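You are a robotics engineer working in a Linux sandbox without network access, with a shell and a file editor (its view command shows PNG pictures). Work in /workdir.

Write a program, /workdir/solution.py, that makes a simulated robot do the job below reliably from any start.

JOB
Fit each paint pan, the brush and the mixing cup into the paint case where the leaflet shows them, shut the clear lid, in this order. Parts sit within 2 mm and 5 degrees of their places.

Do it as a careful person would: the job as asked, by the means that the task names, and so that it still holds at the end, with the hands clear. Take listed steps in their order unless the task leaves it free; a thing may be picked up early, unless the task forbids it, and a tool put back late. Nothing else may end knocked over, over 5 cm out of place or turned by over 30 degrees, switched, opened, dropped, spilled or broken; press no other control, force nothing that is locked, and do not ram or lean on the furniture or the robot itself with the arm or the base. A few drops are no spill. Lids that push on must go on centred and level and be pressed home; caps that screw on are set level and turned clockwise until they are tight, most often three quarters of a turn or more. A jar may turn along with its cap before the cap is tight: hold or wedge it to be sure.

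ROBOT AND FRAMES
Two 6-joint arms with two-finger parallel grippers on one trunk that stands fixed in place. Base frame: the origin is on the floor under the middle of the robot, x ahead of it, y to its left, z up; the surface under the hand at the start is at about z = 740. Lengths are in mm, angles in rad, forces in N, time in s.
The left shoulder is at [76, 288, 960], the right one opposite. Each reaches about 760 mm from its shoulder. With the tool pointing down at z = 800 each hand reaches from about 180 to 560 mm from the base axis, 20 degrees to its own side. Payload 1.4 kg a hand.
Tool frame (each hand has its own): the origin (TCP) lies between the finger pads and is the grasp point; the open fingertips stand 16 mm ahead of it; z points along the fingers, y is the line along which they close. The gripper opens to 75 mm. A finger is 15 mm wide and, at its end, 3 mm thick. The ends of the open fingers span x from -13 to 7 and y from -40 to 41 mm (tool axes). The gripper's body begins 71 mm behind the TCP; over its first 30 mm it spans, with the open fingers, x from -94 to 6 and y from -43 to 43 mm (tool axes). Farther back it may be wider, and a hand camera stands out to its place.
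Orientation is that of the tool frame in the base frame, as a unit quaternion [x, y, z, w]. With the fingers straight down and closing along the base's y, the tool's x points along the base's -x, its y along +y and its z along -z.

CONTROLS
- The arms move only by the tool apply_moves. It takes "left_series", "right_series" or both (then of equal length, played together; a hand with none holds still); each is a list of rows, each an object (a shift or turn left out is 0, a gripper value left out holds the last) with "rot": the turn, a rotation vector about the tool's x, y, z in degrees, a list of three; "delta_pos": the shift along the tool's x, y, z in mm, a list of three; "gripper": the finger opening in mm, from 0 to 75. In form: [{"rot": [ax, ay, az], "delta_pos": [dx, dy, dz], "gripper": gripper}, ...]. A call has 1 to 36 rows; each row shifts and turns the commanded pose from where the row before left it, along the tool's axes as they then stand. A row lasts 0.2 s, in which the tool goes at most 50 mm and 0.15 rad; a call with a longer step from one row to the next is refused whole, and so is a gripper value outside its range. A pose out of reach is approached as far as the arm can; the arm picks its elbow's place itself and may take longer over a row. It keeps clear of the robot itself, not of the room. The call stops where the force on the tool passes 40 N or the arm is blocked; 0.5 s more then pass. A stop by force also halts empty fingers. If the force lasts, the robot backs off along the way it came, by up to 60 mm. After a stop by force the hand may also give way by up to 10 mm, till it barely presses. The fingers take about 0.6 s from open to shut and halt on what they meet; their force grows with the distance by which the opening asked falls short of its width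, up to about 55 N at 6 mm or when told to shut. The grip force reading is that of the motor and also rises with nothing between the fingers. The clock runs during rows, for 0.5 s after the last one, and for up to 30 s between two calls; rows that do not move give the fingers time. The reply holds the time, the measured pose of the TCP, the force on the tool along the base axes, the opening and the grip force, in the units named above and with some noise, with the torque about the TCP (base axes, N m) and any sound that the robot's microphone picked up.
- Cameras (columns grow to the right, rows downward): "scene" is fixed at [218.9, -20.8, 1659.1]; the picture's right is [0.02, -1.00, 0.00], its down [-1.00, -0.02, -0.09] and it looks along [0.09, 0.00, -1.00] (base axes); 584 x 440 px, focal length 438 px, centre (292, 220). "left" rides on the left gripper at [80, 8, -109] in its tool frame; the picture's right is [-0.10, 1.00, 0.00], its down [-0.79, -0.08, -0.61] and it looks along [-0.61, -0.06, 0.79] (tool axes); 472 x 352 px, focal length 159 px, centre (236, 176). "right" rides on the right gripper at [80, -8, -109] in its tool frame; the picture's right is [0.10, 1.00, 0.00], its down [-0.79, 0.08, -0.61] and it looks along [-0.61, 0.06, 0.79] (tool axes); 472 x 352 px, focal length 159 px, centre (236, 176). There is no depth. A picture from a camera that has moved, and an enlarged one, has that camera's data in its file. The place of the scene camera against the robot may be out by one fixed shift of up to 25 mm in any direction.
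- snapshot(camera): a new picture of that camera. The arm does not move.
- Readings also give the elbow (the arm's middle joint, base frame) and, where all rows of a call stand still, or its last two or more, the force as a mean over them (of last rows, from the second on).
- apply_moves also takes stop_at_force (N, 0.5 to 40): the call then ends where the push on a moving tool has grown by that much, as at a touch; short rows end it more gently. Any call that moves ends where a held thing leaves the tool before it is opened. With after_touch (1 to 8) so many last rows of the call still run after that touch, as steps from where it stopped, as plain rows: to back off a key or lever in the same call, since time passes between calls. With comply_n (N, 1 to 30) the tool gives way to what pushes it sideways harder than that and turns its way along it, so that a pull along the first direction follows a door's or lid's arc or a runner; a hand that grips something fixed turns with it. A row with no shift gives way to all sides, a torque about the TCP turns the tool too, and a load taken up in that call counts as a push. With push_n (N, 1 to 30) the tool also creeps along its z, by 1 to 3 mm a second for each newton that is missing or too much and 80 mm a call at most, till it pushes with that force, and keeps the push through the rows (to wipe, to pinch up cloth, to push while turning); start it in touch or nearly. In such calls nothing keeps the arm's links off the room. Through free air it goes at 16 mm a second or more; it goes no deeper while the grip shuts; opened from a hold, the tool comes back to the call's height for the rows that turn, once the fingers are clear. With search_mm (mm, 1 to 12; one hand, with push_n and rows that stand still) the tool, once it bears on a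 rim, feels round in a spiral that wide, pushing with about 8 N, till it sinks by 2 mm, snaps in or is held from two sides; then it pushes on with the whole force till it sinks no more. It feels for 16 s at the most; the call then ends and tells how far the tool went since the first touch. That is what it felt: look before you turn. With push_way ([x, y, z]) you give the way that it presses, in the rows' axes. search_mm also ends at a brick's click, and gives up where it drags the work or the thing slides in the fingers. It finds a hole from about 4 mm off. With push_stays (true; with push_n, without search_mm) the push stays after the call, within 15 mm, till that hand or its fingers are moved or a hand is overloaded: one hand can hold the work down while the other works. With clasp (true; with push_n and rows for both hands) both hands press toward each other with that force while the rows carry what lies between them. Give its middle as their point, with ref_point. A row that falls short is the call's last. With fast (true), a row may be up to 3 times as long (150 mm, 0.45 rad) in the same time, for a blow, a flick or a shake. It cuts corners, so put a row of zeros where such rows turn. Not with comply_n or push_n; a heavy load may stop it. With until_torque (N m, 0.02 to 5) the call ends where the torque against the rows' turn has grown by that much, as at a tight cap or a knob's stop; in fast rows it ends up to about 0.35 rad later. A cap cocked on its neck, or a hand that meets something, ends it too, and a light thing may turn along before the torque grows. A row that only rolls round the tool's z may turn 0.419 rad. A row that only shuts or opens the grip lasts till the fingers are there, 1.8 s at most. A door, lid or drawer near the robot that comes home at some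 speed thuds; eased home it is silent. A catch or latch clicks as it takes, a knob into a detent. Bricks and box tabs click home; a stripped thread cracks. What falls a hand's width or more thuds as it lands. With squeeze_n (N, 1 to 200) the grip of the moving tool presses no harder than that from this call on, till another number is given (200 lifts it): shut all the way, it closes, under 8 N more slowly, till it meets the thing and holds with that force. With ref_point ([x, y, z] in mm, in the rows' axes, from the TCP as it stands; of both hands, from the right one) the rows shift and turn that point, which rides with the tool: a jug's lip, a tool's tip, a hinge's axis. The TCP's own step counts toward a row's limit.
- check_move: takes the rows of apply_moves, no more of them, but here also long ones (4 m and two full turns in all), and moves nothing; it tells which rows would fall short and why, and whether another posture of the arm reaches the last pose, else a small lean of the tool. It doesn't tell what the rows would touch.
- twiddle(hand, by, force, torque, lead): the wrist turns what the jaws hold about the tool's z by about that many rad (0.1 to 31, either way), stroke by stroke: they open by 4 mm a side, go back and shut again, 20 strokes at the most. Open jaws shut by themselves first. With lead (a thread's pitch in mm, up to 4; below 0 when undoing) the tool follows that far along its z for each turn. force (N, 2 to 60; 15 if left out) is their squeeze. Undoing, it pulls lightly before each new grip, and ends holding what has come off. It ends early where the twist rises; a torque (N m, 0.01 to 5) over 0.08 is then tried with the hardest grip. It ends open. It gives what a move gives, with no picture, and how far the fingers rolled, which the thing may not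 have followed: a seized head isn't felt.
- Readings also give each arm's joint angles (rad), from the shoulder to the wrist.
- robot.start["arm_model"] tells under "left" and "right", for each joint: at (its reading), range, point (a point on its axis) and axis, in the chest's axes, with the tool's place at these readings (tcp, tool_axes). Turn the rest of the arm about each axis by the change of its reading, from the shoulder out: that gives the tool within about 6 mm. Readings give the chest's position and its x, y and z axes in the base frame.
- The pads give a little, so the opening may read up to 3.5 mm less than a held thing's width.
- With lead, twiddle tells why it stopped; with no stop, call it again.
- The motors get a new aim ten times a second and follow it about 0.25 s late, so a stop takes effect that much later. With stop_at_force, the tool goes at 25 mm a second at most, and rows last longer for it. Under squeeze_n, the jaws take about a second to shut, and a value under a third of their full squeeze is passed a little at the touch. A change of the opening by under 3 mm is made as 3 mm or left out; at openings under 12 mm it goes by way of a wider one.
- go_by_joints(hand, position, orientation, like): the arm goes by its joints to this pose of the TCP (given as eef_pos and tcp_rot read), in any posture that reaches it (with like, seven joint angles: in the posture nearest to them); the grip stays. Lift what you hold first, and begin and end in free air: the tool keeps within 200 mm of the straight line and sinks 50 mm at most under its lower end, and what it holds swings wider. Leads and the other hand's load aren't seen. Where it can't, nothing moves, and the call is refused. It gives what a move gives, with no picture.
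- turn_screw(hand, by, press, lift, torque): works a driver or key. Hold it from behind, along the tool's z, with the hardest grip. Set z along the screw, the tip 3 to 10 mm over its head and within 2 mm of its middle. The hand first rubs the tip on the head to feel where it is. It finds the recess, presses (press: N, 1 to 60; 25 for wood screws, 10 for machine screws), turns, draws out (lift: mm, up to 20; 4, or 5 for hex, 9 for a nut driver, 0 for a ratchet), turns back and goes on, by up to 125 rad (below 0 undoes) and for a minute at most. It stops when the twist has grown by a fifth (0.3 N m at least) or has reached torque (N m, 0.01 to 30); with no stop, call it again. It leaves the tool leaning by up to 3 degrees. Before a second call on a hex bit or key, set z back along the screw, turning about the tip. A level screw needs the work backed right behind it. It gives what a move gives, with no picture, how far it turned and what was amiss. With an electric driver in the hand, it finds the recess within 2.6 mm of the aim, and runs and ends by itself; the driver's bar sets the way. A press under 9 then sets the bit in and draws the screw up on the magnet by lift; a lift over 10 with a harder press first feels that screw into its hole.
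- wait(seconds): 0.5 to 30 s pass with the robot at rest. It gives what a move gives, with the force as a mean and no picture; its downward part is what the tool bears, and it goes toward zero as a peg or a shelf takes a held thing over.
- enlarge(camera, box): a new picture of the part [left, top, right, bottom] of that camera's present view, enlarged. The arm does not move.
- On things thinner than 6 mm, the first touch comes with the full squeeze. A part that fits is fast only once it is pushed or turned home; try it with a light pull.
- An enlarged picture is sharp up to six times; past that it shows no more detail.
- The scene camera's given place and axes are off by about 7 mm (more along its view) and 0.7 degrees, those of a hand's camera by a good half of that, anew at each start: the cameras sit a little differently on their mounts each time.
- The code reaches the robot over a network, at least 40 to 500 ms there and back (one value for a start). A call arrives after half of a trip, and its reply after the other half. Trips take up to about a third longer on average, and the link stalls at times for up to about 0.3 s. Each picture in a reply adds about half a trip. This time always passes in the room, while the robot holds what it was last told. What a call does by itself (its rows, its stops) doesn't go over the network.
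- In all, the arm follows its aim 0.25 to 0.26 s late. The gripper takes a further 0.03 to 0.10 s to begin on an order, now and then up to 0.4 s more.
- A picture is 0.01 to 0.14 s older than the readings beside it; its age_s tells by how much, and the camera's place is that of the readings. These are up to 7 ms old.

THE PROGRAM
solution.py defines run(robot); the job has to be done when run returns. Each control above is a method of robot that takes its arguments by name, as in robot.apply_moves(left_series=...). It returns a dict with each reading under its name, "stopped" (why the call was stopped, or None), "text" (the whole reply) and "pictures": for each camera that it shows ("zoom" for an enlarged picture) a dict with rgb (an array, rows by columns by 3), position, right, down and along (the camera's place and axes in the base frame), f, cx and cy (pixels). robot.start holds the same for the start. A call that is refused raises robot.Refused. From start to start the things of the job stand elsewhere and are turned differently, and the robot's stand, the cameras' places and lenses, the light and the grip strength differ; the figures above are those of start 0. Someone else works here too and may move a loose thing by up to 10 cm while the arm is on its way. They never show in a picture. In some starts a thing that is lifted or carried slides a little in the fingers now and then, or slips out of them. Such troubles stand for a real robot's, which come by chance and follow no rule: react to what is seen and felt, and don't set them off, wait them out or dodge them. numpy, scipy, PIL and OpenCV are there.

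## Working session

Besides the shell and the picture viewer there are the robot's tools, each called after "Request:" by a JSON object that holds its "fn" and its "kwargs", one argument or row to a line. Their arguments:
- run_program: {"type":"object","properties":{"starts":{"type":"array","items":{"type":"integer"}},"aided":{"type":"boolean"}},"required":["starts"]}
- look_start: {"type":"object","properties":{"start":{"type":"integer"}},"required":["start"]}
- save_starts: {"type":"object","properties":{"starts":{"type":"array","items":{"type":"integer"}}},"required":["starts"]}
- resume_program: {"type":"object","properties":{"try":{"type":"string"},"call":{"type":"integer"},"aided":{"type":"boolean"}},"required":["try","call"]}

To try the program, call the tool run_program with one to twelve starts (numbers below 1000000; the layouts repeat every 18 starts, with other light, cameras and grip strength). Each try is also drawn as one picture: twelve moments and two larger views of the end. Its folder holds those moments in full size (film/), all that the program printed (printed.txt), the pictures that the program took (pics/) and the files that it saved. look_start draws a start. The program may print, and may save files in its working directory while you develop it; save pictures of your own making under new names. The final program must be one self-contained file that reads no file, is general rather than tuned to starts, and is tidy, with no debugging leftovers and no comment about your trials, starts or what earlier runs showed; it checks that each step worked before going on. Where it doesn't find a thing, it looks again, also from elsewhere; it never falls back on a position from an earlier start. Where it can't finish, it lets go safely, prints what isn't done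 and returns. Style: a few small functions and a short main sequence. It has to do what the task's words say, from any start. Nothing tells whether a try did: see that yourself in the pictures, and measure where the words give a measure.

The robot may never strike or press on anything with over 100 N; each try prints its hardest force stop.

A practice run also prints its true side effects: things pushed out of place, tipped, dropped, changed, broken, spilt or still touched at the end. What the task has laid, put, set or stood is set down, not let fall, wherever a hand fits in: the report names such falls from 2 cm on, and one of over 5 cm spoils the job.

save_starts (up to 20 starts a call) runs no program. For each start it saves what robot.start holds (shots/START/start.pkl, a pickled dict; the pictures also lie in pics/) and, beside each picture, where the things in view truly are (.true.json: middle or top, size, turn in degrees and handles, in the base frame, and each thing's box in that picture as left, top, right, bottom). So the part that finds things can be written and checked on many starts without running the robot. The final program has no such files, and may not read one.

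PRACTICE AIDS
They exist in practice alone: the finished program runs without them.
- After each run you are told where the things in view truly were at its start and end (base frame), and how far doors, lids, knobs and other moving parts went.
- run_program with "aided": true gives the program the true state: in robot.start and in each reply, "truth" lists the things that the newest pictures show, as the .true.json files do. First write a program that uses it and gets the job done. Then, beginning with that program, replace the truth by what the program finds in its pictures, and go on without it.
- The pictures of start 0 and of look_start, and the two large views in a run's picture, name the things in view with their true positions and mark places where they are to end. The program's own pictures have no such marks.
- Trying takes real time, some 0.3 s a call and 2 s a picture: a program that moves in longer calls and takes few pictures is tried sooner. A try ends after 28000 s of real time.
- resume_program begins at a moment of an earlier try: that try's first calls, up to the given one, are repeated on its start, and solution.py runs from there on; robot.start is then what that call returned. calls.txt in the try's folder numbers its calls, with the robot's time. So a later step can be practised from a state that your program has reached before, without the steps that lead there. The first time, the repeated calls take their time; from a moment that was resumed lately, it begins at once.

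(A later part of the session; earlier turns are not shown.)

```bash
cd /workdir; grep -E "MOVE|insert want|lower want|sight_held|check_seat" runs/016_start10/printed.txt | grep -v "sight_loose" | sed -e 's/  */ /g' -e 's/| guess \[[^]]*\]//' | cut -c1-190 | head -150
```

```text
[82s #12] MOVE red left w36 o52 lean 0 tip 7.5 [-95. -53. -16.] -> [20. 98. -6.] -90
[108s #14] lower want [-96. -52.8 7.1] got [-96.7 -52.5 8.1] F [0.0, 0.0, 3.3]
[126s #17] sight_held red [19.2 94.3 17.8] yaw -91.2 tilt [-5.4 9.5]  sh 0.96 op 35.6 true [19. 95. 13.] yaw 89.0 tilt 12.0
[130s #17] lower want [22.8 96.3 1.6] got [21.4 97.5 0.8] yaw -90.4 tilt [-6.7 10.1] F [0.5, 0.6, 2.4]
[132s #17] insert want [ 9.9 109.6 -0. ] got [ 16.9 100.7 -1.4] yaw -90.5 tilt [-6. 8.4] F [-2.0, 1.1, 2.2]
[134s #17] insert want [ 14.2 105.2 -5.9] got [17.9 98.9 -3.4] yaw -90.5 tilt [-6.1 8.7] F [-0.7, 1.2, 2.5]
[137s #17] insert want [20.4 97.8 -8.3] got [18.7 98.8 -5.3] yaw -90.1 tilt [-1.7 2.2] F [-8.8, 4.1, 3.4]
[137s #18] sight_held red [19.9 98.6 -4. ] yaw -90.0 tilt [-1.8 2. ]  sh 1.00 op 35.6 true [20. 98. -6.] yaw 90.0 tilt 4.0
[142s #19] check_seat red [20. 98.7 -6.6] yaw -89.9 tilt [-0.3 -1.2]  sh 1.00 op 44.4 true [20. 98. -7.] yaw 90.0 tilt 0.0
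[142s #19] MOVE orange left w36 o48 lean 0 tip 7.5 [ 18. 289. -16.] -> [20. 70. -6.] -90
[158s #21] lower want [ 16.2 289.5 6.2] got [ 16. 289.4 6.3] F [0.5, 0.1, 2.4]
[174s #24] sight_held orange [22.6 67.7 20.5] yaw -91.2 tilt [-6.8 9.2]  sh 0.94 op 35.6 true [22. 68. 16.] yaw 89.0 tilt 12.0
[177s #24] lower want [22.8 68.3 1.6] got [22. 67.8 1.9] yaw -90.6 tilt [-6.6 9.9] F [0.2, 0.4, 1.7]
[180s #24] insert want [10. 81.5 -0. ] got [18.7 72.2 -0.3] yaw -90.5 tilt [-6.1 8.4] F [-3.2, 1.5, 1.2]
[181s #24] insert want [14.3 77.1 -5.9] got [19.6 70.3 -2.1] yaw -90.6 tilt [-6.3 8.8] F [0.1, 1.3, 3.7]
[185s #24] insert want [19.9 70. -8.5] got [19.7 70.3 -4.2] yaw -90.2 tilt [-2. 2.3] F [-8.2, 5.7, 3.5]
[185s #25] sight_held orange [20. 70.7 -3.5] yaw -89.9 tilt [-2.1 2.1]  sh 1.00 op 35.6 true [20. 70. -6.] yaw 90.0 tilt 4.0
[189s #26] check_seat orange [19.9 70.3 -6.7] yaw -90.4 tilt [-0. -1.2]  sh 1.00 op 44.4 true [20. 70. -7.] yaw 90.0 tilt 0.0
[189s #26] MOVE yellow left w36 o52 lean 12 tip 7.5 [-155. -154. -16.] -> [20. 42. -6.] -90
[208s #28] lower want [-159.5 -153.8 9.9] got [-161.3 -155.6 11.2] F [0.5, 0.1, 3.0]
[226s #31] sight_held yellow [21. 40.3 19.7] yaw -91.2 tilt [-6.2 9. ]  sh 0.97 op 35.4 true [21. 40. 15.] yaw -91.0 tilt 11.0
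[230s #31] lower want [22.8 40.3 1.6] got [23.3 41.5 1.6] yaw -90.5 tilt [-6.4 9.7] F [0.6, -0.2, 2.6]
[232s #31] insert want [10. 53.7 -2.8] got [22.6 43.3 0.4] yaw -90.6 tilt [-6.8 8.3] F [1.7, -0.6, 3.2]
[234s #31] insert want [14.3 49.2 -7.8] got [22.8 42.7 0.4] yaw -90.6 tilt [-6.8 8.7] F [2.2, -0.8, 6.6]
[237s #31] insert want [19.7 42.1 -8.7] got [23. 41.3 -0. ] yaw -89.9 tilt [-2.7 2.5] F [-9.3, 4.3, 4.2]
[237s #32] sight_held yellow [23.4 42.4 0.6] yaw -89.7 tilt [-2.5 1.5]  sh 0.98 op 35.4 true [23. 41. -1.] yaw -90.0 tilt 4.0
[242s #34] sight_held yellow [21.7 36.7 19. ] yaw -91.2 tilt [-6.3 10.2]  sh 1.00 op 35.4 true [20. 37. 14.] yaw -91.0 tilt 13.0
[245s #34] lower want [22.8 40.3 1.6] got [22.8 40.5 1.5] yaw -90.7 tilt [-6.9 10. ] F [1.6, -0.3, 3.5]
[247s #34] insert want [ 9.9 53.7 -3.1] got [21.5 42.6 -0.1] yaw -90.7 tilt [-6.9 8.9] F [-2.9, 1.2, 2.5]
[249s #34] insert want [14.3 49.2 -8. ] got [22.1 41.6 -0. ] yaw -90.7 tilt [-6.9 9.1] F [-2.1, 1.6, 5.3]
[252s #34] insert want [19.7 42.1 -8.8] got [22. 40.9 -0.2] yaw -89.8 tilt [-2.2 2.5] F [-9.2, 4.4, 5.2]
[252s #35] sight_held yellow [22.4 41.6 0.8] yaw -89.6 tilt [-2.6 2. ]  sh 1.00 op 35.4 true [22. 40. -1.] yaw -90.0 tilt 4.0
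[257s #37] sight_held yellow [21.4 37.3 20.1] yaw -91.3 tilt [-6.3 10.4]  sh 0.99 op 35.4 true [20. 37. 16.] yaw -92.0 tilt 13.0
[260s #37] lower want [22.8 40.3 1.6] got [22.9 40.7 0.6] yaw -90.6 tilt [-6.8 9.9] F [0.8, 0.1, 3.9]
[263s #37] insert want [ 9.9 53.7 -3. ] got [22.3 42.5 -0.1] yaw -90.6 tilt [-6.9 8.8] F [-2.4, -0.1, 3.3]
[264s #37] insert want [14.2 49.2 -7.9] got [22.6 41.6 0. ] yaw -90.7 tilt [-7. 9.1] F [-2.9, 1.1, 5.1]
[268s #37] insert want [19.7 42.2 -8.8] got [22.8 41.3 0.2] yaw -90.0 tilt [-2.5 2.8] F [-8.8, 4.0, 5.7]
[268s #38] sight_held yellow [23.4 41.4 1.2] yaw -90.3 tilt [-2.2 2.3]  sh 0.97 op 35.4 true [23. 40. -1.] yaw -90.0 tilt 5.0
[272s #40] sight_held yellow [21.6 37.3 20.4] yaw -90.1 tilt [-6.5 10.2]  sh 0.98 op 35.4 true [20. 37. 15.] yaw -90.0 tilt 13.0
[276s #40] lower want [22.8 40.3 1.6] got [22.4 40.7 0.9] yaw -90.7 tilt [-6.6 10. ] F [1.4, 0.3, 2.6]
[278s #40] insert want [ 9.9 53.7 -3. ] got [19.3 44.4 -0.5] yaw -90.6 tilt [-6.2 8.3] F [-4.8, 1.0, 2.1]
[280s #40] insert want [14.2 49.2 -8. ] got [20. 43.2 -2.4] yaw -90.6 tilt [-6.2 8.7] F [-2.4, 1.3, 4.8]
[283s #40] insert want [19.7 42.1 -8.7] got [19.7 43.2 -5.3] yaw -89.9 tilt [-1.5 2.5] F [-8.9, 4.2, 3.2]
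[283s #41] sight_held yellow [20. 43.1 -5.2] yaw -90.0 tilt [-1.2 2.3]  sh 1.00 op 35.4 true [20. 42. -7.] yaw -90.0 tilt 4.0
[288s #42] check_seat yellow [20. 42.6 -7. ] yaw -90.1 tilt [-0.2 -1.4]  sh 1.00 op 44.4 true [20. 42. -7.] yaw -90.0 tilt 0.0
[288s #42] MOVE green left w36 o52 lean 0 tip 7.5 [-183. 262. -16.] -> [20. 14. -6.] -90
[300s #44] lower want [-184. 264.4 6. ] got [-186.7 265.4 2.7] F [-1.1, 1.0, 3.1]
[304s #45] lower want [-183.3 264. 6.4] got [-183.6 265. 4.8] F [1.0, 1.6, 4.0]
[317s #48] sight_held green [24.3 10.6 16.2] yaw -90.5 tilt [-7.8 5.8]  sh 0.98 op 35.1 true [24. 9. 11.] yaw -91.0 tilt 10.0
[321s #48] lower want [22.7 12.3 1.6] got [23. 12.6 3.5] yaw -90.4 tilt [-6.9 9.8] F [0.0, 0.1, 3.3]
[323s #48] insert want [ 9.8 25.7 -0.9] got [18.5 17.1 1.3] yaw -90.3 tilt [-6.1 8.5] F [0.7, 0.0, 1.8]
[325s #48] insert want [14.1 21.3 -6.6] got [19.1 15.3 -1.6] yaw -90.4 tilt [-6.1 8.8] F [-1.4, 1.6, 2.9]
[329s #48] insert want [19.7 14.1 -8.7] got [19.8 15. -4.2] yaw -89.6 tilt [-2.1 2.5] F [-9.9, 7.2, 1.6]
[329s #49] sight_held green [20.4 14.7 -5.1] yaw -89.7 tilt [-1.6 2.4]  sh 1.00 op 35.1 true [21. 14. -7.] yaw -90.0 tilt 4.0
[334s #50] check_seat green [20.2 14.6 -6.6] yaw -90.0 tilt [ 0.1 -1.2]  sh 1.00 op 44.1 true [21. 14. -7.] yaw -90.0 tilt 0.0
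[334s #50] MOVE blue left w36 o52 lean 0 tip 7.5 [-161. 126. -16.] -> [ 20. -14. -6.] -90
[353s #52] lower want [-160.2 125.7 6.7] got [-162.6 126.2 4.6] F [-0.3, 1.6, 2.9]
[359s #55] MOVE blue left w36 o52 lean 0 tip 7.5 [-111. 66. -16.] -> [ 20. -14. -6.] -90
[371s #57] lower want [-110.8 65.4 7.3] got [-111.5 65.6 7.9] F [0.2, 0.4, 3.4]
[388s #60] sight_held blue [ 24.5 -11.9 24.3] yaw -90.7 tilt [-7. 8.2]  sh 0.95 op 35.6 true [ 24. -11. 20.] yaw 89.0 tilt 12.0
[392s #60] lower want [ 22.7 -15.7 1.6] got [ 22.2 -15.4 0.9] yaw -90.2 tilt [-6.5 9.8] F [0.1, -0.1, 2.6]
[394s #60] insert want [10.1 -2.8 -0.4] got [ 19.3 -12.1 0.7] yaw -90.3 tilt [-6.1 8.7] F [0.6, -1.7, 1.5]
[396s #60] insert want [14.3 -7.1 -6.2] got [ 19.7 -13.7 0.4] yaw -90.4 tilt [-6.2 9. ] F [2.6, -2.1, 5.0]
[401s #60] insert want [ 19.8 -13.9 -8.7] got [ 19.7 -14.3 -1.8] yaw -90.2 tilt [-2.1 2.6] F [-11.1, 8.3, 3.2]
[401s #61] sight_held blue [ 19.9 -13.3 -2.1] yaw -90.0 tilt [-2.1 2.4]  sh 1.00 op 35.6 true [ 20. -14. -4.] yaw 90.0 tilt 4.0
[405s #62] check_seat blue [ 20.1 -13.3 -6.7] yaw -89.8 tilt [ 0.2 -1. ]  sh 1.00 op 44.5 true [ 21. -14. -7.] yaw 90.0 tilt 0.0
[405s #62] MOVE purple right w36 o52 lean 22 tip 7.5 [ -58. -278. -16.] -> [ 20. -42. -6.] 90
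[426s #64] lower want [ -59.9 -284.5 9.8] got [ -61.5 -286.3 7.8] F [1.1, -2.0, 3.9]
[430s #65] lower want [ -59.6 -284. 9.3] got [ -61.5 -285.2 7.6] F [-0.6, -0.3, 2.5]
[442s #68] sight_held purple [ 23.9 -43.6 24.7] yaw 89.2 tilt [-7.9 10. ]  sh 0.98 op 35.4 true [ 24. -42. 20.] yaw 89.0 tilt 12.0
[446s #68] lower want [ 22.8 -43.6 1.6] got [ 23.6 -44.2 3.3] yaw 89.2 tilt [-6.6 9.9] F [0.2, -0.2, 2.0]
[448s #68] insert want [ 9. -29.6 0. ] got [ 18.2 -40.5 -0.2] yaw 89.8 tilt [-5.2 8.5] F [3.3, -1.1, 1.8]
[450s #68] insert want [ 13.6 -34.3 -6. ] got [ 18.8 -41.4 -3.5] yaw 89.7 tilt [-5.5 8.6] F [2.6, -0.3, 2.9]
[453s #68] insert want [ 19. -42.3 -10.9] got [ 20.4 -44.2 -6.2] yaw 90.0 tilt [-1.7 3. ] F [2.4, 3.1, -0.7]
[453s #69] sight_held purple [ 20.5 -42.8 -3.4] yaw 89.8 tilt [-2. 2.3]  sh 0.97 op 35.4 true [ 20. -42. -6.] yaw 90.0 tilt 3.0
[457s #70] check_seat purple [ 20.3 -42.8 -6. ] yaw 90.2 tilt [-0.2 0.6]  sh 1.00 op 44.4 true [ 20. -42. -7.] yaw 90.0 tilt 0.0
[457s #70] MOVE brown right w36 o48 lean 12 tip 7.5 [-175. 26. -16.] -> [ 20. -70. -6.] 90
[467s #72] lower want [-175.3 22. 9.9] got [-174.6 21.2 12. ] F [1.4, 0.1, 2.9]
[471s #73] lower want [-175.7 23.4 10.3] got [-177.4 20.7 10.6] F [-0.4, -0.9, 3.6]
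[474s #74] lower want [-175.9 23.8 10.1] got [-175.2 24.1 11.3] F [0.9, -0.7, 3.6]
[483s #77] sight_held brown [ 20.3 -71.6 20.8] yaw 89.5 tilt [-6.4 10.4]  sh 1.00 op 35.1 true [ 20. -70. 16.] yaw 90.0 tilt 11.0
[487s #77] lower want [ 22.7 -71.6 1.7] got [ 22. -71. 1.] yaw 89.6 tilt [-6.3 9.9] F [-1.7, -1.9, 2.2]
[490s #77] insert want [ 8.8 -57.7 -2.8] got [ 20.7 -69.2 0.3] yaw 89.7 tilt [-5.9 9.4] F [2.9, 0.2, 6.1]
[491s #77] insert want [ 13.5 -62.3 -7.9] got [ 21.1 -69.4 0.2] yaw 89.5 tilt [-6. 9.5] F [2.8, 0.9, 6.6]
[494s #77] insert want [ 18.5 -69.1 -10.3] got [ 22.5 -71.4 -0.6] yaw 90.1 tilt [-2.3 2.9] F [8.8, 6.1, 2.4]
[494s #78] sight_held brown [ 22.7 -71.7 0.5] yaw 89.9 tilt [-2.4 3.2]  sh 1.00 op 35.1 true [ 23. -71. -1.] yaw 90.0 tilt 3.0
[498s #80] sight_held brown [ 24.7 -75.4 20.7] yaw 89.3 tilt [-6.7 9.8]  sh 1.00 op 35.1 true [ 24. -73. 16.] yaw 90.0 tilt 11.0
[502s #80] lower want [ 22.7 -71.6 1.7] got [ 23.9 -70.4 1.6] yaw 89.4 tilt [-6.9 9.7] F [1.1, -0.5, 1.9]
[505s #80] insert want [ 8.8 -57.5 -2.8] got [ 22. -69.3 0.3] yaw 89.6 tilt [-6.3 9.2] F [1.0, -0.3, 5.5]
[507s #80] insert want [ 13.5 -62.2 -7.8] got [ 22.4 -69.5 0.1] yaw 89.4 tilt [-6.4 9.3] F [-1.9, -3.7, 5.8]
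[509s #80] insert want [ 18.4 -68.6 -9.8] got [ 23.4 -70.9 -0.1] yaw 89.9 tilt [-2.5 3. ] F [8.8, 7.1, 1.6]
[509s #81] sight_held brown [ 23. -70.7 0.6] yaw 90.0 tilt [-2.5 3.1]  sh 1.00 op 35.1 true [ 23. -70. -1.] yaw 90.0 tilt 3.0
[514s #83] sight_held brown [ 24.6 -74.6 18.9] yaw 89.2 tilt [-6.5 9.7]  sh 1.00 op 35.1 true [ 24. -72. 14.] yaw 90.0 tilt 10.0
[517s #83] lower want [ 22.7 -71.6 1.7] got [ 23.6 -71.8 1. ] yaw 89.2 tilt [-6.6 9.8] F [-0.2, -1.6, 2.6]
[520s #83] insert want [ 8.8 -57.5 -2.7] got [ 21.4 -69.7 0.1] yaw 89.4 tilt [-6.1 9.3] F [-0.2, -2.6, 6.6]
[522s #83] insert want [ 13.5 -62.2 -7.8] got [ 21.9 -70. 0. ] yaw 89.3 tilt [-6.2 9.4] F [-0.3, -2.3, 6.2]
[524s #83] insert want [ 18.3 -68.2 -9.6] got [ 22.9 -71.2 -0.2] yaw 89.8 tilt [-2.4 3.2] F [7.9, 7.0, 2.9]
[524s #84] sight_held brown [ 22.5 -70.7 0.7] yaw 89.9 tilt [-2.4 3.2]  sh 1.00 op 35.1 true [ 23. -70. -1.] yaw 90.0 tilt 3.0
[528s #86] sight_held brown [ 24.3 -72.7 21.4] yaw 89.1 tilt [-6.8 9.8]  sh 1.00 op 35.1 true [ 24. -71. 16.] yaw 89.0 tilt 11.0
[532s #86] lower want [ 22.7 -71.6 1.7] got [ 23.5 -71.7 1. ] yaw 89.5 tilt [-6.6 9.9] F [1.2, 0.1, 2.3]
[535s #86] insert want [ 8.8 -57.5 -2.7] got [ 21.9 -70.1 0.1] yaw 89.6 tilt [-6.1 9.4] F [5.1, 1.7, 5.4]
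[536s #86] insert want [ 13.5 -62.3 -7.8] got [ 22. -70.1 -0.3] yaw 89.4 tilt [-6.2 9.4] F [0.4, -1.0, 5.7]
[539s #86] insert want [ 18.2 -68.1 -9.5] got [ 22.9 -71.1 -0.5] yaw 90.0 tilt [-2.8 3. ] F [8.5, 6.0, 2.1]
[539s #87] sight_held brown [ 23.3 -71.4 0.3] yaw 90.0 tilt [-2.8 3.1]  sh 1.00 op 35.1 true [ 23. -71. -2.] yaw 90.0 tilt 3.0
[543s #89] sight_held brown [ 24.5 -74. 19.7] yaw 89.0 tilt [-6.7 9.7]  sh 1.00 op 35.1 true [ 24. -72. 15.] yaw 89.0 tilt 11.0
[547s #89] lower want [ 22.7 -71.6 1.7] got [ 22.3 -72. 0.9] yaw 89.4 tilt [-6.6 9.9] F [-1.6, -2.4, 2.1]
[550s #89] insert want [ 8.8 -57.5 -2.7] got [ 17.9 -69.2 -0.6] yaw 89.6 tilt [-5.1 8.7] F [-3.3, -5.3, 3.1]
[552s #89] insert want [ 13.5 -62.2 -7.8] got [ 18.9 -70. -3.5] yaw 89.5 tilt [-5.2 8.9] F [-3.7, -4.7, 3.2]
[554s #89] insert want [ 18.3 -68.2 -9.5] got [ 20. -70.7 -5.4] yaw 90.2 tilt [-2. 3.2] F [7.1, 6.2, 0.8]
[554s #90] sight_held brown [ 20.4 -71. -5.2] yaw 90.1 tilt [-1.9 3.4]  sh 0.98 op 35.1 true [ 21. -70. -7.] yaw 90.0 tilt 3.0
[559s #91] check_seat brown [ 19.8 -70.5 -6.2] yaw 90.3 tilt [0. 0.7]  sh 1.00 op 44.1 true [ 20. -70. -7.] yaw 90.0 tilt 0.0
[593s #99] MOVE black left w36 o52 lean 22 tip 7.5 [-85. 182. -16.] -> [ 20. -98. -6.] -90
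[617s #101] lower want [-84.6 187.3 8.2] got [-86.2 186.8 7.3] F [0.5, 0.3, 2.7]
[628s #104] sight_held black [ 21.9 -99.7 21.2] yaw -91.6 tilt [-7.3 11.6]  sh 1.00 op 35.1 true [ 21. -99. 16.] yaw 88.0 tilt 14.0
[632s #104] lower want [ 22.7 -99.7 1.6] got [ 20.7 -99.3 0.5] yaw -90.6 tilt [-6.6 9.8] F [0.7, 1.4, 2.1]
[634s #104] insert want [ 9.7 -86.6 -4.6] got [ 19.7 -97.7 -1.9] yaw -90.4 tilt [-6.3 9.3] F [-5.7, 3.0, 0.9]
[636s #104] insert want [ 14.1 -91. -9. ] got [ 19.5 -98.4 -2.7] yaw -90.4 tilt [-6.2 9.5] F [-7.8, 5.5, 3.1]
[641s #104] insert want [ 19.8 -97.9 -8.8] got [ 20.3 -99.5 -4.8] yaw -89.9 tilt [-1.9 2.8] F [-11.9, 9.2, 2.5]
[641s #105] sight_held black [ 20.4 -99.5 -4.8] yaw -89.9 tilt [-1.8 2.6]  sh 1.00 op 35.1 true [ 20. -97. -7.] yaw 90.0 tilt 4.0
[646s #106] check_seat black [ 19.9 -98.4 -7. ] yaw -90.0 tilt [-0.3 -0.6]  sh 1.00 op 44.1 true [ 20. -98. -7.] yaw 90.0 tilt 0.0
[646s #106] MOVE brush left w12 o28 lean 0 tip -3 [-37. 332. -10.] -> [-23. 27. 2.] -90
[661s #108] lower want [-24.9 314.3 0. ] got [-26.7 315.9 0.7] F [0.3, 1.0, 4.7]
[665s #109] lower want [-24.4 313.8 -1.5] got [-24. 314.4 0.6] F [1.1, 0.5, 5.3]
[668s #110] lower want [-24.6 314. -2. ] got [-23.9 314.5 0.6] F [0.9, 0.2, 4.8]
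[678s #113] sight_held brush [-23.9 23.2 24.1] yaw -89.7 tilt [0.1 4.8]  sh 0.90 op 11.1 true [-23. 24. 16.] yaw -90.0 tilt 10.0
[682s #113] lower want [-23. 27.2 6. ] got [-23.4 26.4 3.4] yaw -89.9 tilt [-0.1 0.2] F [1.1, 0.0, 3.2]
[683s #113] insert want [-23. 27.2 5. ] got [-23.4 26.4 3.4] yaw -89.9 tilt [-0.1 0.2] F [0.6, 1.3, 2.8]
[684s #113] insert want [-23. 27.2 -1. ] got [-23.1 26.1 0.6] yaw -89.9 tilt [-0.2 0.3] F [-0.7, 1.1, 4.1]
[685s #113] insert want [-23. 27.2 -1. ] got [-23.1 26.1 0.6] yaw -89.9 tilt [-0.2 0.3] F [0.2, -0.4, 5.2]
[685s #114] sight_held brush [-23.2 26.2 0.1] yaw -89.7 tilt [-0.1 0.6]  sh 0.96 op 11.1 true [-22. 27. -5.] yaw -90.0 tilt 10.0
[690s #115] check_seat brush [-23.1 27.3 0.8] yaw -90.1 tilt [0. 0.5]  sh 0.84 op 20.2 true [-22. 28. -5.] yaw -90.0 tilt 11.0
[690s #115] MOVE cup right w32 o48 lean 36 tip 7.5 [ 104. -146. -16.] -> [-23. -86. -6.] 60
[711s #117] lower want [ 99.5 -154.8 8.7] got [ 100.3 -155.1 7.6] F [1.1, -1.3, 3.0]
[726s #120] sight_held cup [-20.6 -83.3 20.1] yaw 60.8 tilt [-8.6 -2.2]  sh 0.65 op 31.2 true [-24. -89. 19.] yaw -86.0 tilt 8.0
[730s #120] lower want [-20.5 -86. -0.4] got [-19. -86.5 -1.3] yaw 60.0 tilt [-7.8 -0. ] F [0.7, -0.8, 5.6]
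[732s #120] insert want [-34.1 -85.6 -5.9] got [-22.3 -83.5 -1.3] yaw 60.6 tilt [-7.1 -0.8] F [0.0, -0.5, 3.0]
[733s #120] insert want [-29.5 -85.7 -10.5] got [-21.2 -83.1 -3.2] yaw 60.7 tilt [-7.4 -0.9] F [-0.4, -1.3, 6.3]
[735s #120] insert want [-24.4 -84.2 -9.1] got [-21. -80.6 -4.7] yaw 60.4 tilt [-2.4 -1. ] F [-7.0, -2.8, 3.6]
[735s #121] sight_held cup [-21.2 -83.7 -3.1] yaw 60.2 tilt [2.2 7.6]  sh 0.72 op 31.2 true [-23. -87. -5.] yaw -86.0 tilt 9.0
[741s #123] sight_held cup [-23.8 -91. 18.8] yaw 60.1 tilt [-6.9 0.5]  sh 0.82 op 31.2 true [-26. -92. 16.] yaw -87.0 tilt 6.0
[745s #123] lower want [-20.5 -86. -0.4] got [-20.6 -86.7 0.3] yaw 60.1 tilt [-7.7 -0.3] F [-0.7, -2.0, 5.4]
[747s #123] insert want [-33.9 -85.8 -7.4] got [-21.8 -85.8 -0.2] yaw 60.3 tilt [-7.5 -0.5] F [-3.0, -2.6, 5.3]
[748s #123] insert want [-29.4 -85.9 -11.5] got [-20.9 -85.3 -1.5] yaw 60.3 tilt [-7.7 -0.6] F [-3.2, -3.4, 8.3]
[751s #123] insert want [-24.3 -84.2 -9.1] got [-19.4 -84.1 -1.8] yaw 60.2 tilt [-2.4 -0.8] F [-8.7, -4.8, 7.6]
[751s #124] sight_held cup [-18.9 -83.8 -0.4] yaw 60.5 tilt [-6.7 -5.2]  sh 0.69 op 31.4 true [-21. -87. -1.] yaw -87.0 tilt 1.0
[754s #126] sight_held cup [-18. -87.1 21.5] yaw 59.4 tilt [-3. 5.1]  sh 0.73 op 31.4 true [-20. -89. 20.] yaw -88.0 tilt 6.0
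[759s #126] lower want [-20.5 -86. -0.4] got [-19.3 -85.9 0.5] yaw 60.0 tilt [-7.6 -0. ] F [-0.5, 0.4, 5.5]
[761s #126] insert want [-34. -85.8 -7.6] got [-20.5 -85. 0.4] yaw 60.3 tilt [-7.4 -0.3] F [0.5, -0.6, 3.7]
[763s #126] insert want [-29.4 -85.9 -11.7] got [-19.3 -84.2 -1.5] yaw 60.3 tilt [-7.7 -0.5] F [-1.8, -2.7, 8.4]
[765s #126] insert want [-24.4 -84.2 -9.1] got [-19. -83.9 -1.7] yaw 60.3 tilt [-2.8 -0.7] F [-8.9, -5.6, 8.5]
```

```bash
cd /workdir; grep -E "MOVE|insert want|lower want|sight_|check_seat|lid|Try" runs/016_start10/printed.txt | sed -e 's/  */ /g' | cut -c1-200 | awk '/MOVE cup/{p=1} p' | grep -v "insert want" | head -50; echo; grep -E "MOVE|insert want|lower want|sight_held|check_seat" runs/016_start2/printed.txt | sed -e 's/  */ /g' -e 's/| guess \[[^]]*\]//' | cut -c1-190 | head -50
```

```text
[690s #115] MOVE cup right w32 o48 lean 36 tip 7.5 [ 104. -146. -16.] -> [-23. -86. -6.] 60
[707s #117] sight_loose cup [ 101.3 -145.6 -15.9] yaw 78.9 tilt [-0.2 0.7] | guess [ 103.5 -146.3 -16. ] sh 1.00 op 48.0 true [ 102. -146. -16.] yaw -67.0 tilt 0.0
[711s #117] lower want [ 99.5 -154.8 8.7] got [ 100.3 -155.1 7.6] F [1.1, -1.3, 3.0]
[711s #118] sight_loose cup [ 101.8 -143.3 -16.5] yaw 78.9 tilt [-0.5 -0.3] | guess [ 101.3 -145.6 -15.9] sh 0.91 op 48.0 true [ 102. -146. -16.] yaw -67.0 tilt 0.0
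[726s #120] sight_held cup [-20.6 -83.3 20.1] yaw 60.8 tilt [-8.6 -2.2] | guess [-21.3 -88.6 17.8] sh 0.65 op 31.2 true [-24. -89. 19.] yaw -86.0 tilt 8.0
[730s #120] lower want [-20.5 -86. -0.4] got [-19. -86.5 -1.3] yaw 60.0 tilt [-7.8 -0. ] F [0.7, -0.8, 5.6]
[735s #121] sight_held cup [-21.2 -83.7 -3.1] yaw 60.2 tilt [2.2 7.6] | guess [-20.3 -80.4 -4.3] sh 0.72 op 31.2 true [-23. -87. -5.] yaw -86.0 tilt 9.0
[741s #123] sight_held cup [-23.8 -91. 18.8] yaw 60.1 tilt [-6.9 0.5] | guess [-22. -87.9 18.3] sh 0.82 op 31.2 true [-26. -92. 16.] yaw -87.0 tilt 6.0
[745s #123] lower want [-20.5 -86. -0.4] got [-20.6 -86.7 0.3] yaw 60.1 tilt [-7.7 -0.3] F [-0.7, -2.0, 5.4]
[751s #124] sight_held cup [-18.9 -83.8 -0.4] yaw 60.5 tilt [-6.7 -5.2] | guess [-19.4 -83.9 -1.6] sh 0.69 op 31.4 true [-21. -87. -1.] yaw -87.0 tilt 1.0
[754s #126] sight_held cup [-18. -87.1 21.5] yaw 59.4 tilt [-3. 5.1] | guess [-17.9 -87. 21.9] sh 0.73 op 31.4 true [-20. -89. 20.] yaw -88.0 tilt 6.0
[759s #126] lower want [-20.5 -86. -0.4] got [-19.3 -85.9 0.5] yaw 60.0 tilt [-7.6 -0. ] F [-0.5, 0.4, 5.5]
[765s #127] sight_held cup None | guess [-18.6 -83.7 -1.3] sh 0.60 op 31.4 true [-21. -87. -1.] yaw -87.0 tilt 2.0
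Trying again: the cup part does not show in the hand.
[786s #128] MOVE cup right w32 o48 lean 36 tip 7.5 [ 103. -148. -17.] -> [-23. -86. -6.] 60
[790s #130] sight_loose cup [ 103.1 -148.1 -16.2] yaw 78.8 tilt [-0.1 0.4] | guess [ 102.8 -147.8 -16.9] sh 1.00 op 48.3 true [ 102. -151. -16.] yaw -68.0 tilt 0.0
[794s #130] lower want [ 101.3 -157.3 8.3] got [ 100.4 -157.5 7.8] F [1.1, -1.0, 3.6]
[794s #131] sight_loose cup [ 102.8 -147.2 -16.6] yaw 78.8 tilt [-0.4 -0.1] | guess [ 103.1 -148.1 -16.2] sh 0.93 op 48.3 true [ 102. -151. -16.] yaw -68.0 tilt 0.0
[827s #133] sight_held cup [-21.9 -87.7 22.5] yaw 60.3 tilt [-7.8 0. ] | guess [-21.3 -89. 19.9] sh 0.79 op 31.1 true [-25. -91. 21.] yaw -87.0 tilt 8.0
[831s #133] lower want [-20.5 -86. -0.4] got [-18.3 -86.9 0.1] yaw 59.8 tilt [-7.7 -0.5] F [0.3, -1.5, 4.0]
[837s #134] sight_held cup [-23.4 -85.8 -3.7] yaw 60.6 tilt [-2.5 -2.9] | guess [-21.4 -82.6 -4.2] sh 0.64 op 31.1 true [-24. -86. -4.] yaw -86.0 tilt 2.0
[841s #135] check_seat cup [-22.9 -85.9 -7.2] yaw 60.0 tilt [-0.3 -0.5] | guess [-23. -86. -6.5] sh 0.84 op 40.0 true [-23. -86. -7.] yaw -86.0 tilt 0.0
[852s #137] check_seat red [20.4 98.6 -6.3] yaw 89.8 tilt [-0.2 0.3] | guess [20. 98. -6.5] sh 1.00 op 75.0 true [20. 98. -7.] yaw 90.0 tilt 0.0
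[852s #138] check_seat orange [19.9 69. -6.3] yaw 89.8 tilt [0.1 1. ] | guess [20. 70. -6.5] sh 1.00 op 75.0 true [20. 70. -7.] yaw 90.0 tilt 0.0
[852s #139] check_seat yellow [19.9 41.2 -6.2] yaw 90.0 tilt [0.2 0.8] | guess [20. 42. -6.5] sh 1.00 op 75.0 true [20. 42. -7.] yaw -90.0 tilt 0.0
[852s #140] check_seat green [20.1 13.4 -6.4] yaw 90.2 tilt [0.1 0.3] | guess [20. 14. -6.5] sh 1.00 op 75.0 true [20. 14. -7.] yaw -90.0 tilt 0.0
[852s #141] check_seat blue [ 20.1 -14. -6.7] yaw 90.1 tilt [-0.1 0.2] | guess [ 20. -14. -6.5] sh 1.00 op 75.0 true [ 20. -14. -7.] yaw 90.0 tilt 0.0
[852s #142] check_seat purple [ 20. -42. -6.6] yaw 90.1 tilt [-0.1 -0.1] | guess [ 20. -42. -6.5] sh 1.00 op 75.0 true [ 20. -42. -7.] yaw 90.0 tilt 0.0
[852s #143] check_seat brown [ 20.1 -69.9 -6.2] yaw 90.0 tilt [-1.3 -0.3] | guess [ 20. -70. -6.5] sh 1.00 op 75.0 true [ 19. -70. -7.] yaw 90.0 tilt 0.0
[852s #144] check_seat black [ 19.8 -98.1 -6.3] yaw 89.8 tilt [-0.2 -0.2] | guess [ 20. -98. -6.5] sh 1.00 op 75.0 true [ 19. -98. -7.] yaw 90.0 tilt 0.0
[852s #145] check_seat brush [-23.5 27.9 0.8] yaw -90.7 tilt [-0. -1.5] | guess [-23. 27.2 2. ] sh 0.99 op 75.0 true [-23. 27. -5.] yaw -90.0 tilt 11.0
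[852s #146] check_seat cup [-23. -86.2 -7.3] yaw 0.0 tilt [-0.9 0.4] | guess [-23. -86. -6.5] sh 0.94 op 75.0 true [-23. -86. -7.] yaw -86.0 tilt 0.0
[899s #148] lid -0.2 [2.6]
[930s #149] lid -0.5 [-0.0]
Done: all parts are in their places and the lid is shut.

[96s #16] MOVE red left w36 o52 lean -22 tip 7.5 [-187. 78. -16.] -> [20. 98. -6.] -90
[112s #18] lower want [-183.7 81. 10.4] got [-183.8 79.8 10. ] F [1.4, 1.6, 2.9]
[129s #21] sight_held red [ 25.4 100.4 21.6] yaw -89.4 tilt [-6.5 11.1]  sh 1.00 op 35.4 true [ 25. 101. 17.] yaw -89.0 tilt 14.0
[133s #21] lower want [22.8 96.4 1.6] got [24.1 96. 1.5] yaw -90.3 tilt [-6.9 10.1] F [0.1, 0.5, 2.6]
[136s #21] insert want [ 10. 109.5 5.4] got [ 12.9 104.9 5. ] yaw -90.5 tilt [-4.8 7. ] F [0.1, 0.3, 2.1]
[138s #21] insert want [ 14.2 105.3 -2.3] got [ 9.4 106.5 2.5] yaw -90.4 tilt [-4. 6.7] F [-1.4, 1.1, 5.7]
[140s #21] insert want [18. 99.1 -9.4] got [ 11.6 105.5 -0.5] yaw -90.0 tilt [-0.3 0.1] F [-6.2, 4.1, 4.3]
[140s #22] sight_held red [ 12.8 106.5 0.5] yaw -89.8 tilt [-0.6 0.1]  sh 1.00 op 35.4 true [ 13. 106. 0.] yaw -90.0 tilt 1.0
[145s #24] sight_held red [22.7 95.5 17.9] yaw -90.9 tilt [-6.3 9.7]  sh 1.00 op 35.4 true [22. 97. 14.] yaw -91.0 tilt 12.0
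[149s #24] lower want [22.8 96.4 1.6] got [23.8 95.5 1.9] yaw -90.4 tilt [-6.8 10.2] F [0.5, 0.1, 2.1]
[152s #24] insert want [ 10.1 109.5 5.5] got [18.6 98.6 3.4] yaw -90.7 tilt [-5.9 8.6] F [1.6, -1.0, 1.0]
[154s #24] insert want [ 14.2 105.2 -2.3] got [19.9 98.3 -2. ] yaw -90.6 tilt [-6.1 8.9] F [-2.2, 0.9, 2.4]
[157s #24] insert want [18.4 98.9 -9.2] got [18.3 97.5 -5.7] yaw -90.1 tilt [-1.3 2.4] F [-4.5, 3.8, 2.5]
[157s #25] sight_held red [20.2 98.3 -5.2] yaw -90.0 tilt [-1.5 2.6]  sh 1.00 op 35.4 true [21. 98. -7.] yaw -90.0 tilt 3.0
[162s #26] check_seat red [19.9 98.1 -6.4] yaw -90.1 tilt [ 1.1 -0.6]  sh 1.00 op 44.5 true [21. 97. -7.] yaw -90.0 tilt 0.0
[162s #26] MOVE orange left w36 o52 lean 0 tip 7.5 [-48. 192. -16.] -> [20. 70. -6.] -90
[180s #28] MOVE orange left w36 o52 lean 0 tip 7.5 [-48. 203. -16.] -> [20. 70. -6.] -90
[186s #30] lower want [-48.5 202.3 9.1] got [-49.9 202.4 8.6] F [0.8, -0.1, 2.9]
[207s #33] sight_held orange [22.4 74.3 20.7] yaw -89.3 tilt [-5.6 9. ]  sh 1.00 op 35.5 true [22. 75. 17.] yaw -89.0 tilt 11.0
[211s #33] lower want [22.8 68.4 1.7] got [24.8 68.2 2.3] yaw -90.4 tilt [-6.7 9.8] F [-0.3, 0.8, 3.3]
[214s #33] insert want [ 9.9 81.7 -0.1] got [18.9 71.9 0.5] yaw -90.5 tilt [-5.9 8.4] F [-0.7, 0.0, 1.3]
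[215s #33] insert want [14.2 77.3 -6.1] got [20.4 70. -2.5] yaw -90.6 tilt [-6.1 8.8] F [-1.4, 1.4, 4.4]
[218s #33] insert want [19.3 70.3 -8.9] got [19.9 70.1 -4.9] yaw -89.9 tilt [-1.6 2.4] F [-6.5, 3.5, 3.1]
[218s #34] sight_held orange [19.8 70.6 -4.8] yaw -89.7 tilt [-1.7 1.8]  sh 1.00 op 35.5 true [20. 70. -6.] yaw -90.0 tilt 3.0
[223s #35] check_seat orange [20.1 70.5 -7. ] yaw -90.1 tilt [-0.1 -0.9]  sh 1.00 op 44.5 true [21. 70. -7.] yaw -90.0 tilt 0.0
[223s #35] MOVE yellow right w36 o52 lean 36 tip 7.5 [ 95. -160. -16.] -> [20. 42. -6.] 90
[243s #37] lower want [ 92.3 -167.5 8.2] got [ 92. -167.1 8.4] F [0.3, -1.7, 2.8]
[263s #40] sight_held yellow [24.4 37.8 21.1] yaw 89.1 tilt [-6.6 10. ]  sh 0.98 op 35.0 true [24. 39. 17.] yaw -91.0 tilt 12.0
[267s #40] lower want [22.8 40.3 1.7] got [22. 39.4 0.4] yaw 89.1 tilt [-6.5 10.2] F [-2.0, -3.3, 3.6]
[270s #40] insert want [ 8.7 54.3 3.1] got [18.3 43.5 -1.4] yaw 90.1 tilt [-5. 8.3] F [-2.1, -4.7, 1.4]
[271s #40] insert want [13.4 49.7 -4. ] got [18.6 43.1 -3. ] yaw 90.1 tilt [-5.2 8.4] F [-2.2, -5.1, 3.2]
[274s #40] insert want [ 19.1 41.6 -10.9] got [20.9 41.9 -6.9] yaw 90.1 tilt [-1.8 2. ] F [8.4, 7.9, -1.6]
[274s #41] sight_held yellow [20.3 43.2 -5.7] yaw 90.4 tilt [-1.4 0.1]  sh 0.88 op 35.0 true [20. 42. -7.] yaw -90.0 tilt 3.0
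[280s #42] check_seat yellow [20.1 45.8 -6.7] yaw 90.3 tilt [ 0.1 -6.4]  sh 0.97 op 44.0 true [20. 42. -7.] yaw -90.0 tilt 0.0
```

```bash
cd /workdir; python dev/v.py 016_start10 "[115,117,119,120,122,123]" 3 1; cat dev/v.py
```

```text
exec(open("/workdir/dev/S.py").read())
L=load(sys.argv[1]); idx=eval(sys.argv[2]); ims=[]; sc=float(sys.argv[4]) if len(sys.argv)>4 else 1
for i in idx:
    l=L[i]; v=mkview(l); v.raw=v.raw.copy()
    v.raw[v.free<0.5]=(v.raw[v.free<0.5]*0.8+[30,0,0]).astype("u1")
    im=draw(v,CASE_EDGES[:,0],col=(255,0,255),sc=sc)
    if l.get("name"):
        T=l["part"] if l["part"] is not None else l["part_guess"]
        im=draw(v,put(T,kind_of(l["name"]).edges(inv(T)@v.camera[:,3])[::2,0]),im,sc=sc)
    ims.append(im)
montage(ims,int(sys.argv[3]),"view/m.png",labels=[f"{i+1} {L[i]['tag'].split('/')[-1]}" for i in idx])Traceback (most recent call last):
  File "/workdir/dev/v.py", line 2, in <module>
    L=load(sys.argv[1]); idx=eval(sys.argv[2]); ims=[]; sc=float(sys.argv[4]) if len(sys.argv)>4 else 1
  File "/workdir/dev/lg.py", line 3, in load
    L = pickle.load(open(d + "/log.pkl", "rb"))
                    ~~~~^^^^^^^^^^^^^^^^^^^^^^
FileNotFoundError: [Errno 2] No such file or directory: '016_start10/log.pkl'
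```

```bash
cd /workdir; python dev/v.py runs/016_start10 "[116,117,119,120,122,123]" 3 1
```

```text
(no output)
```

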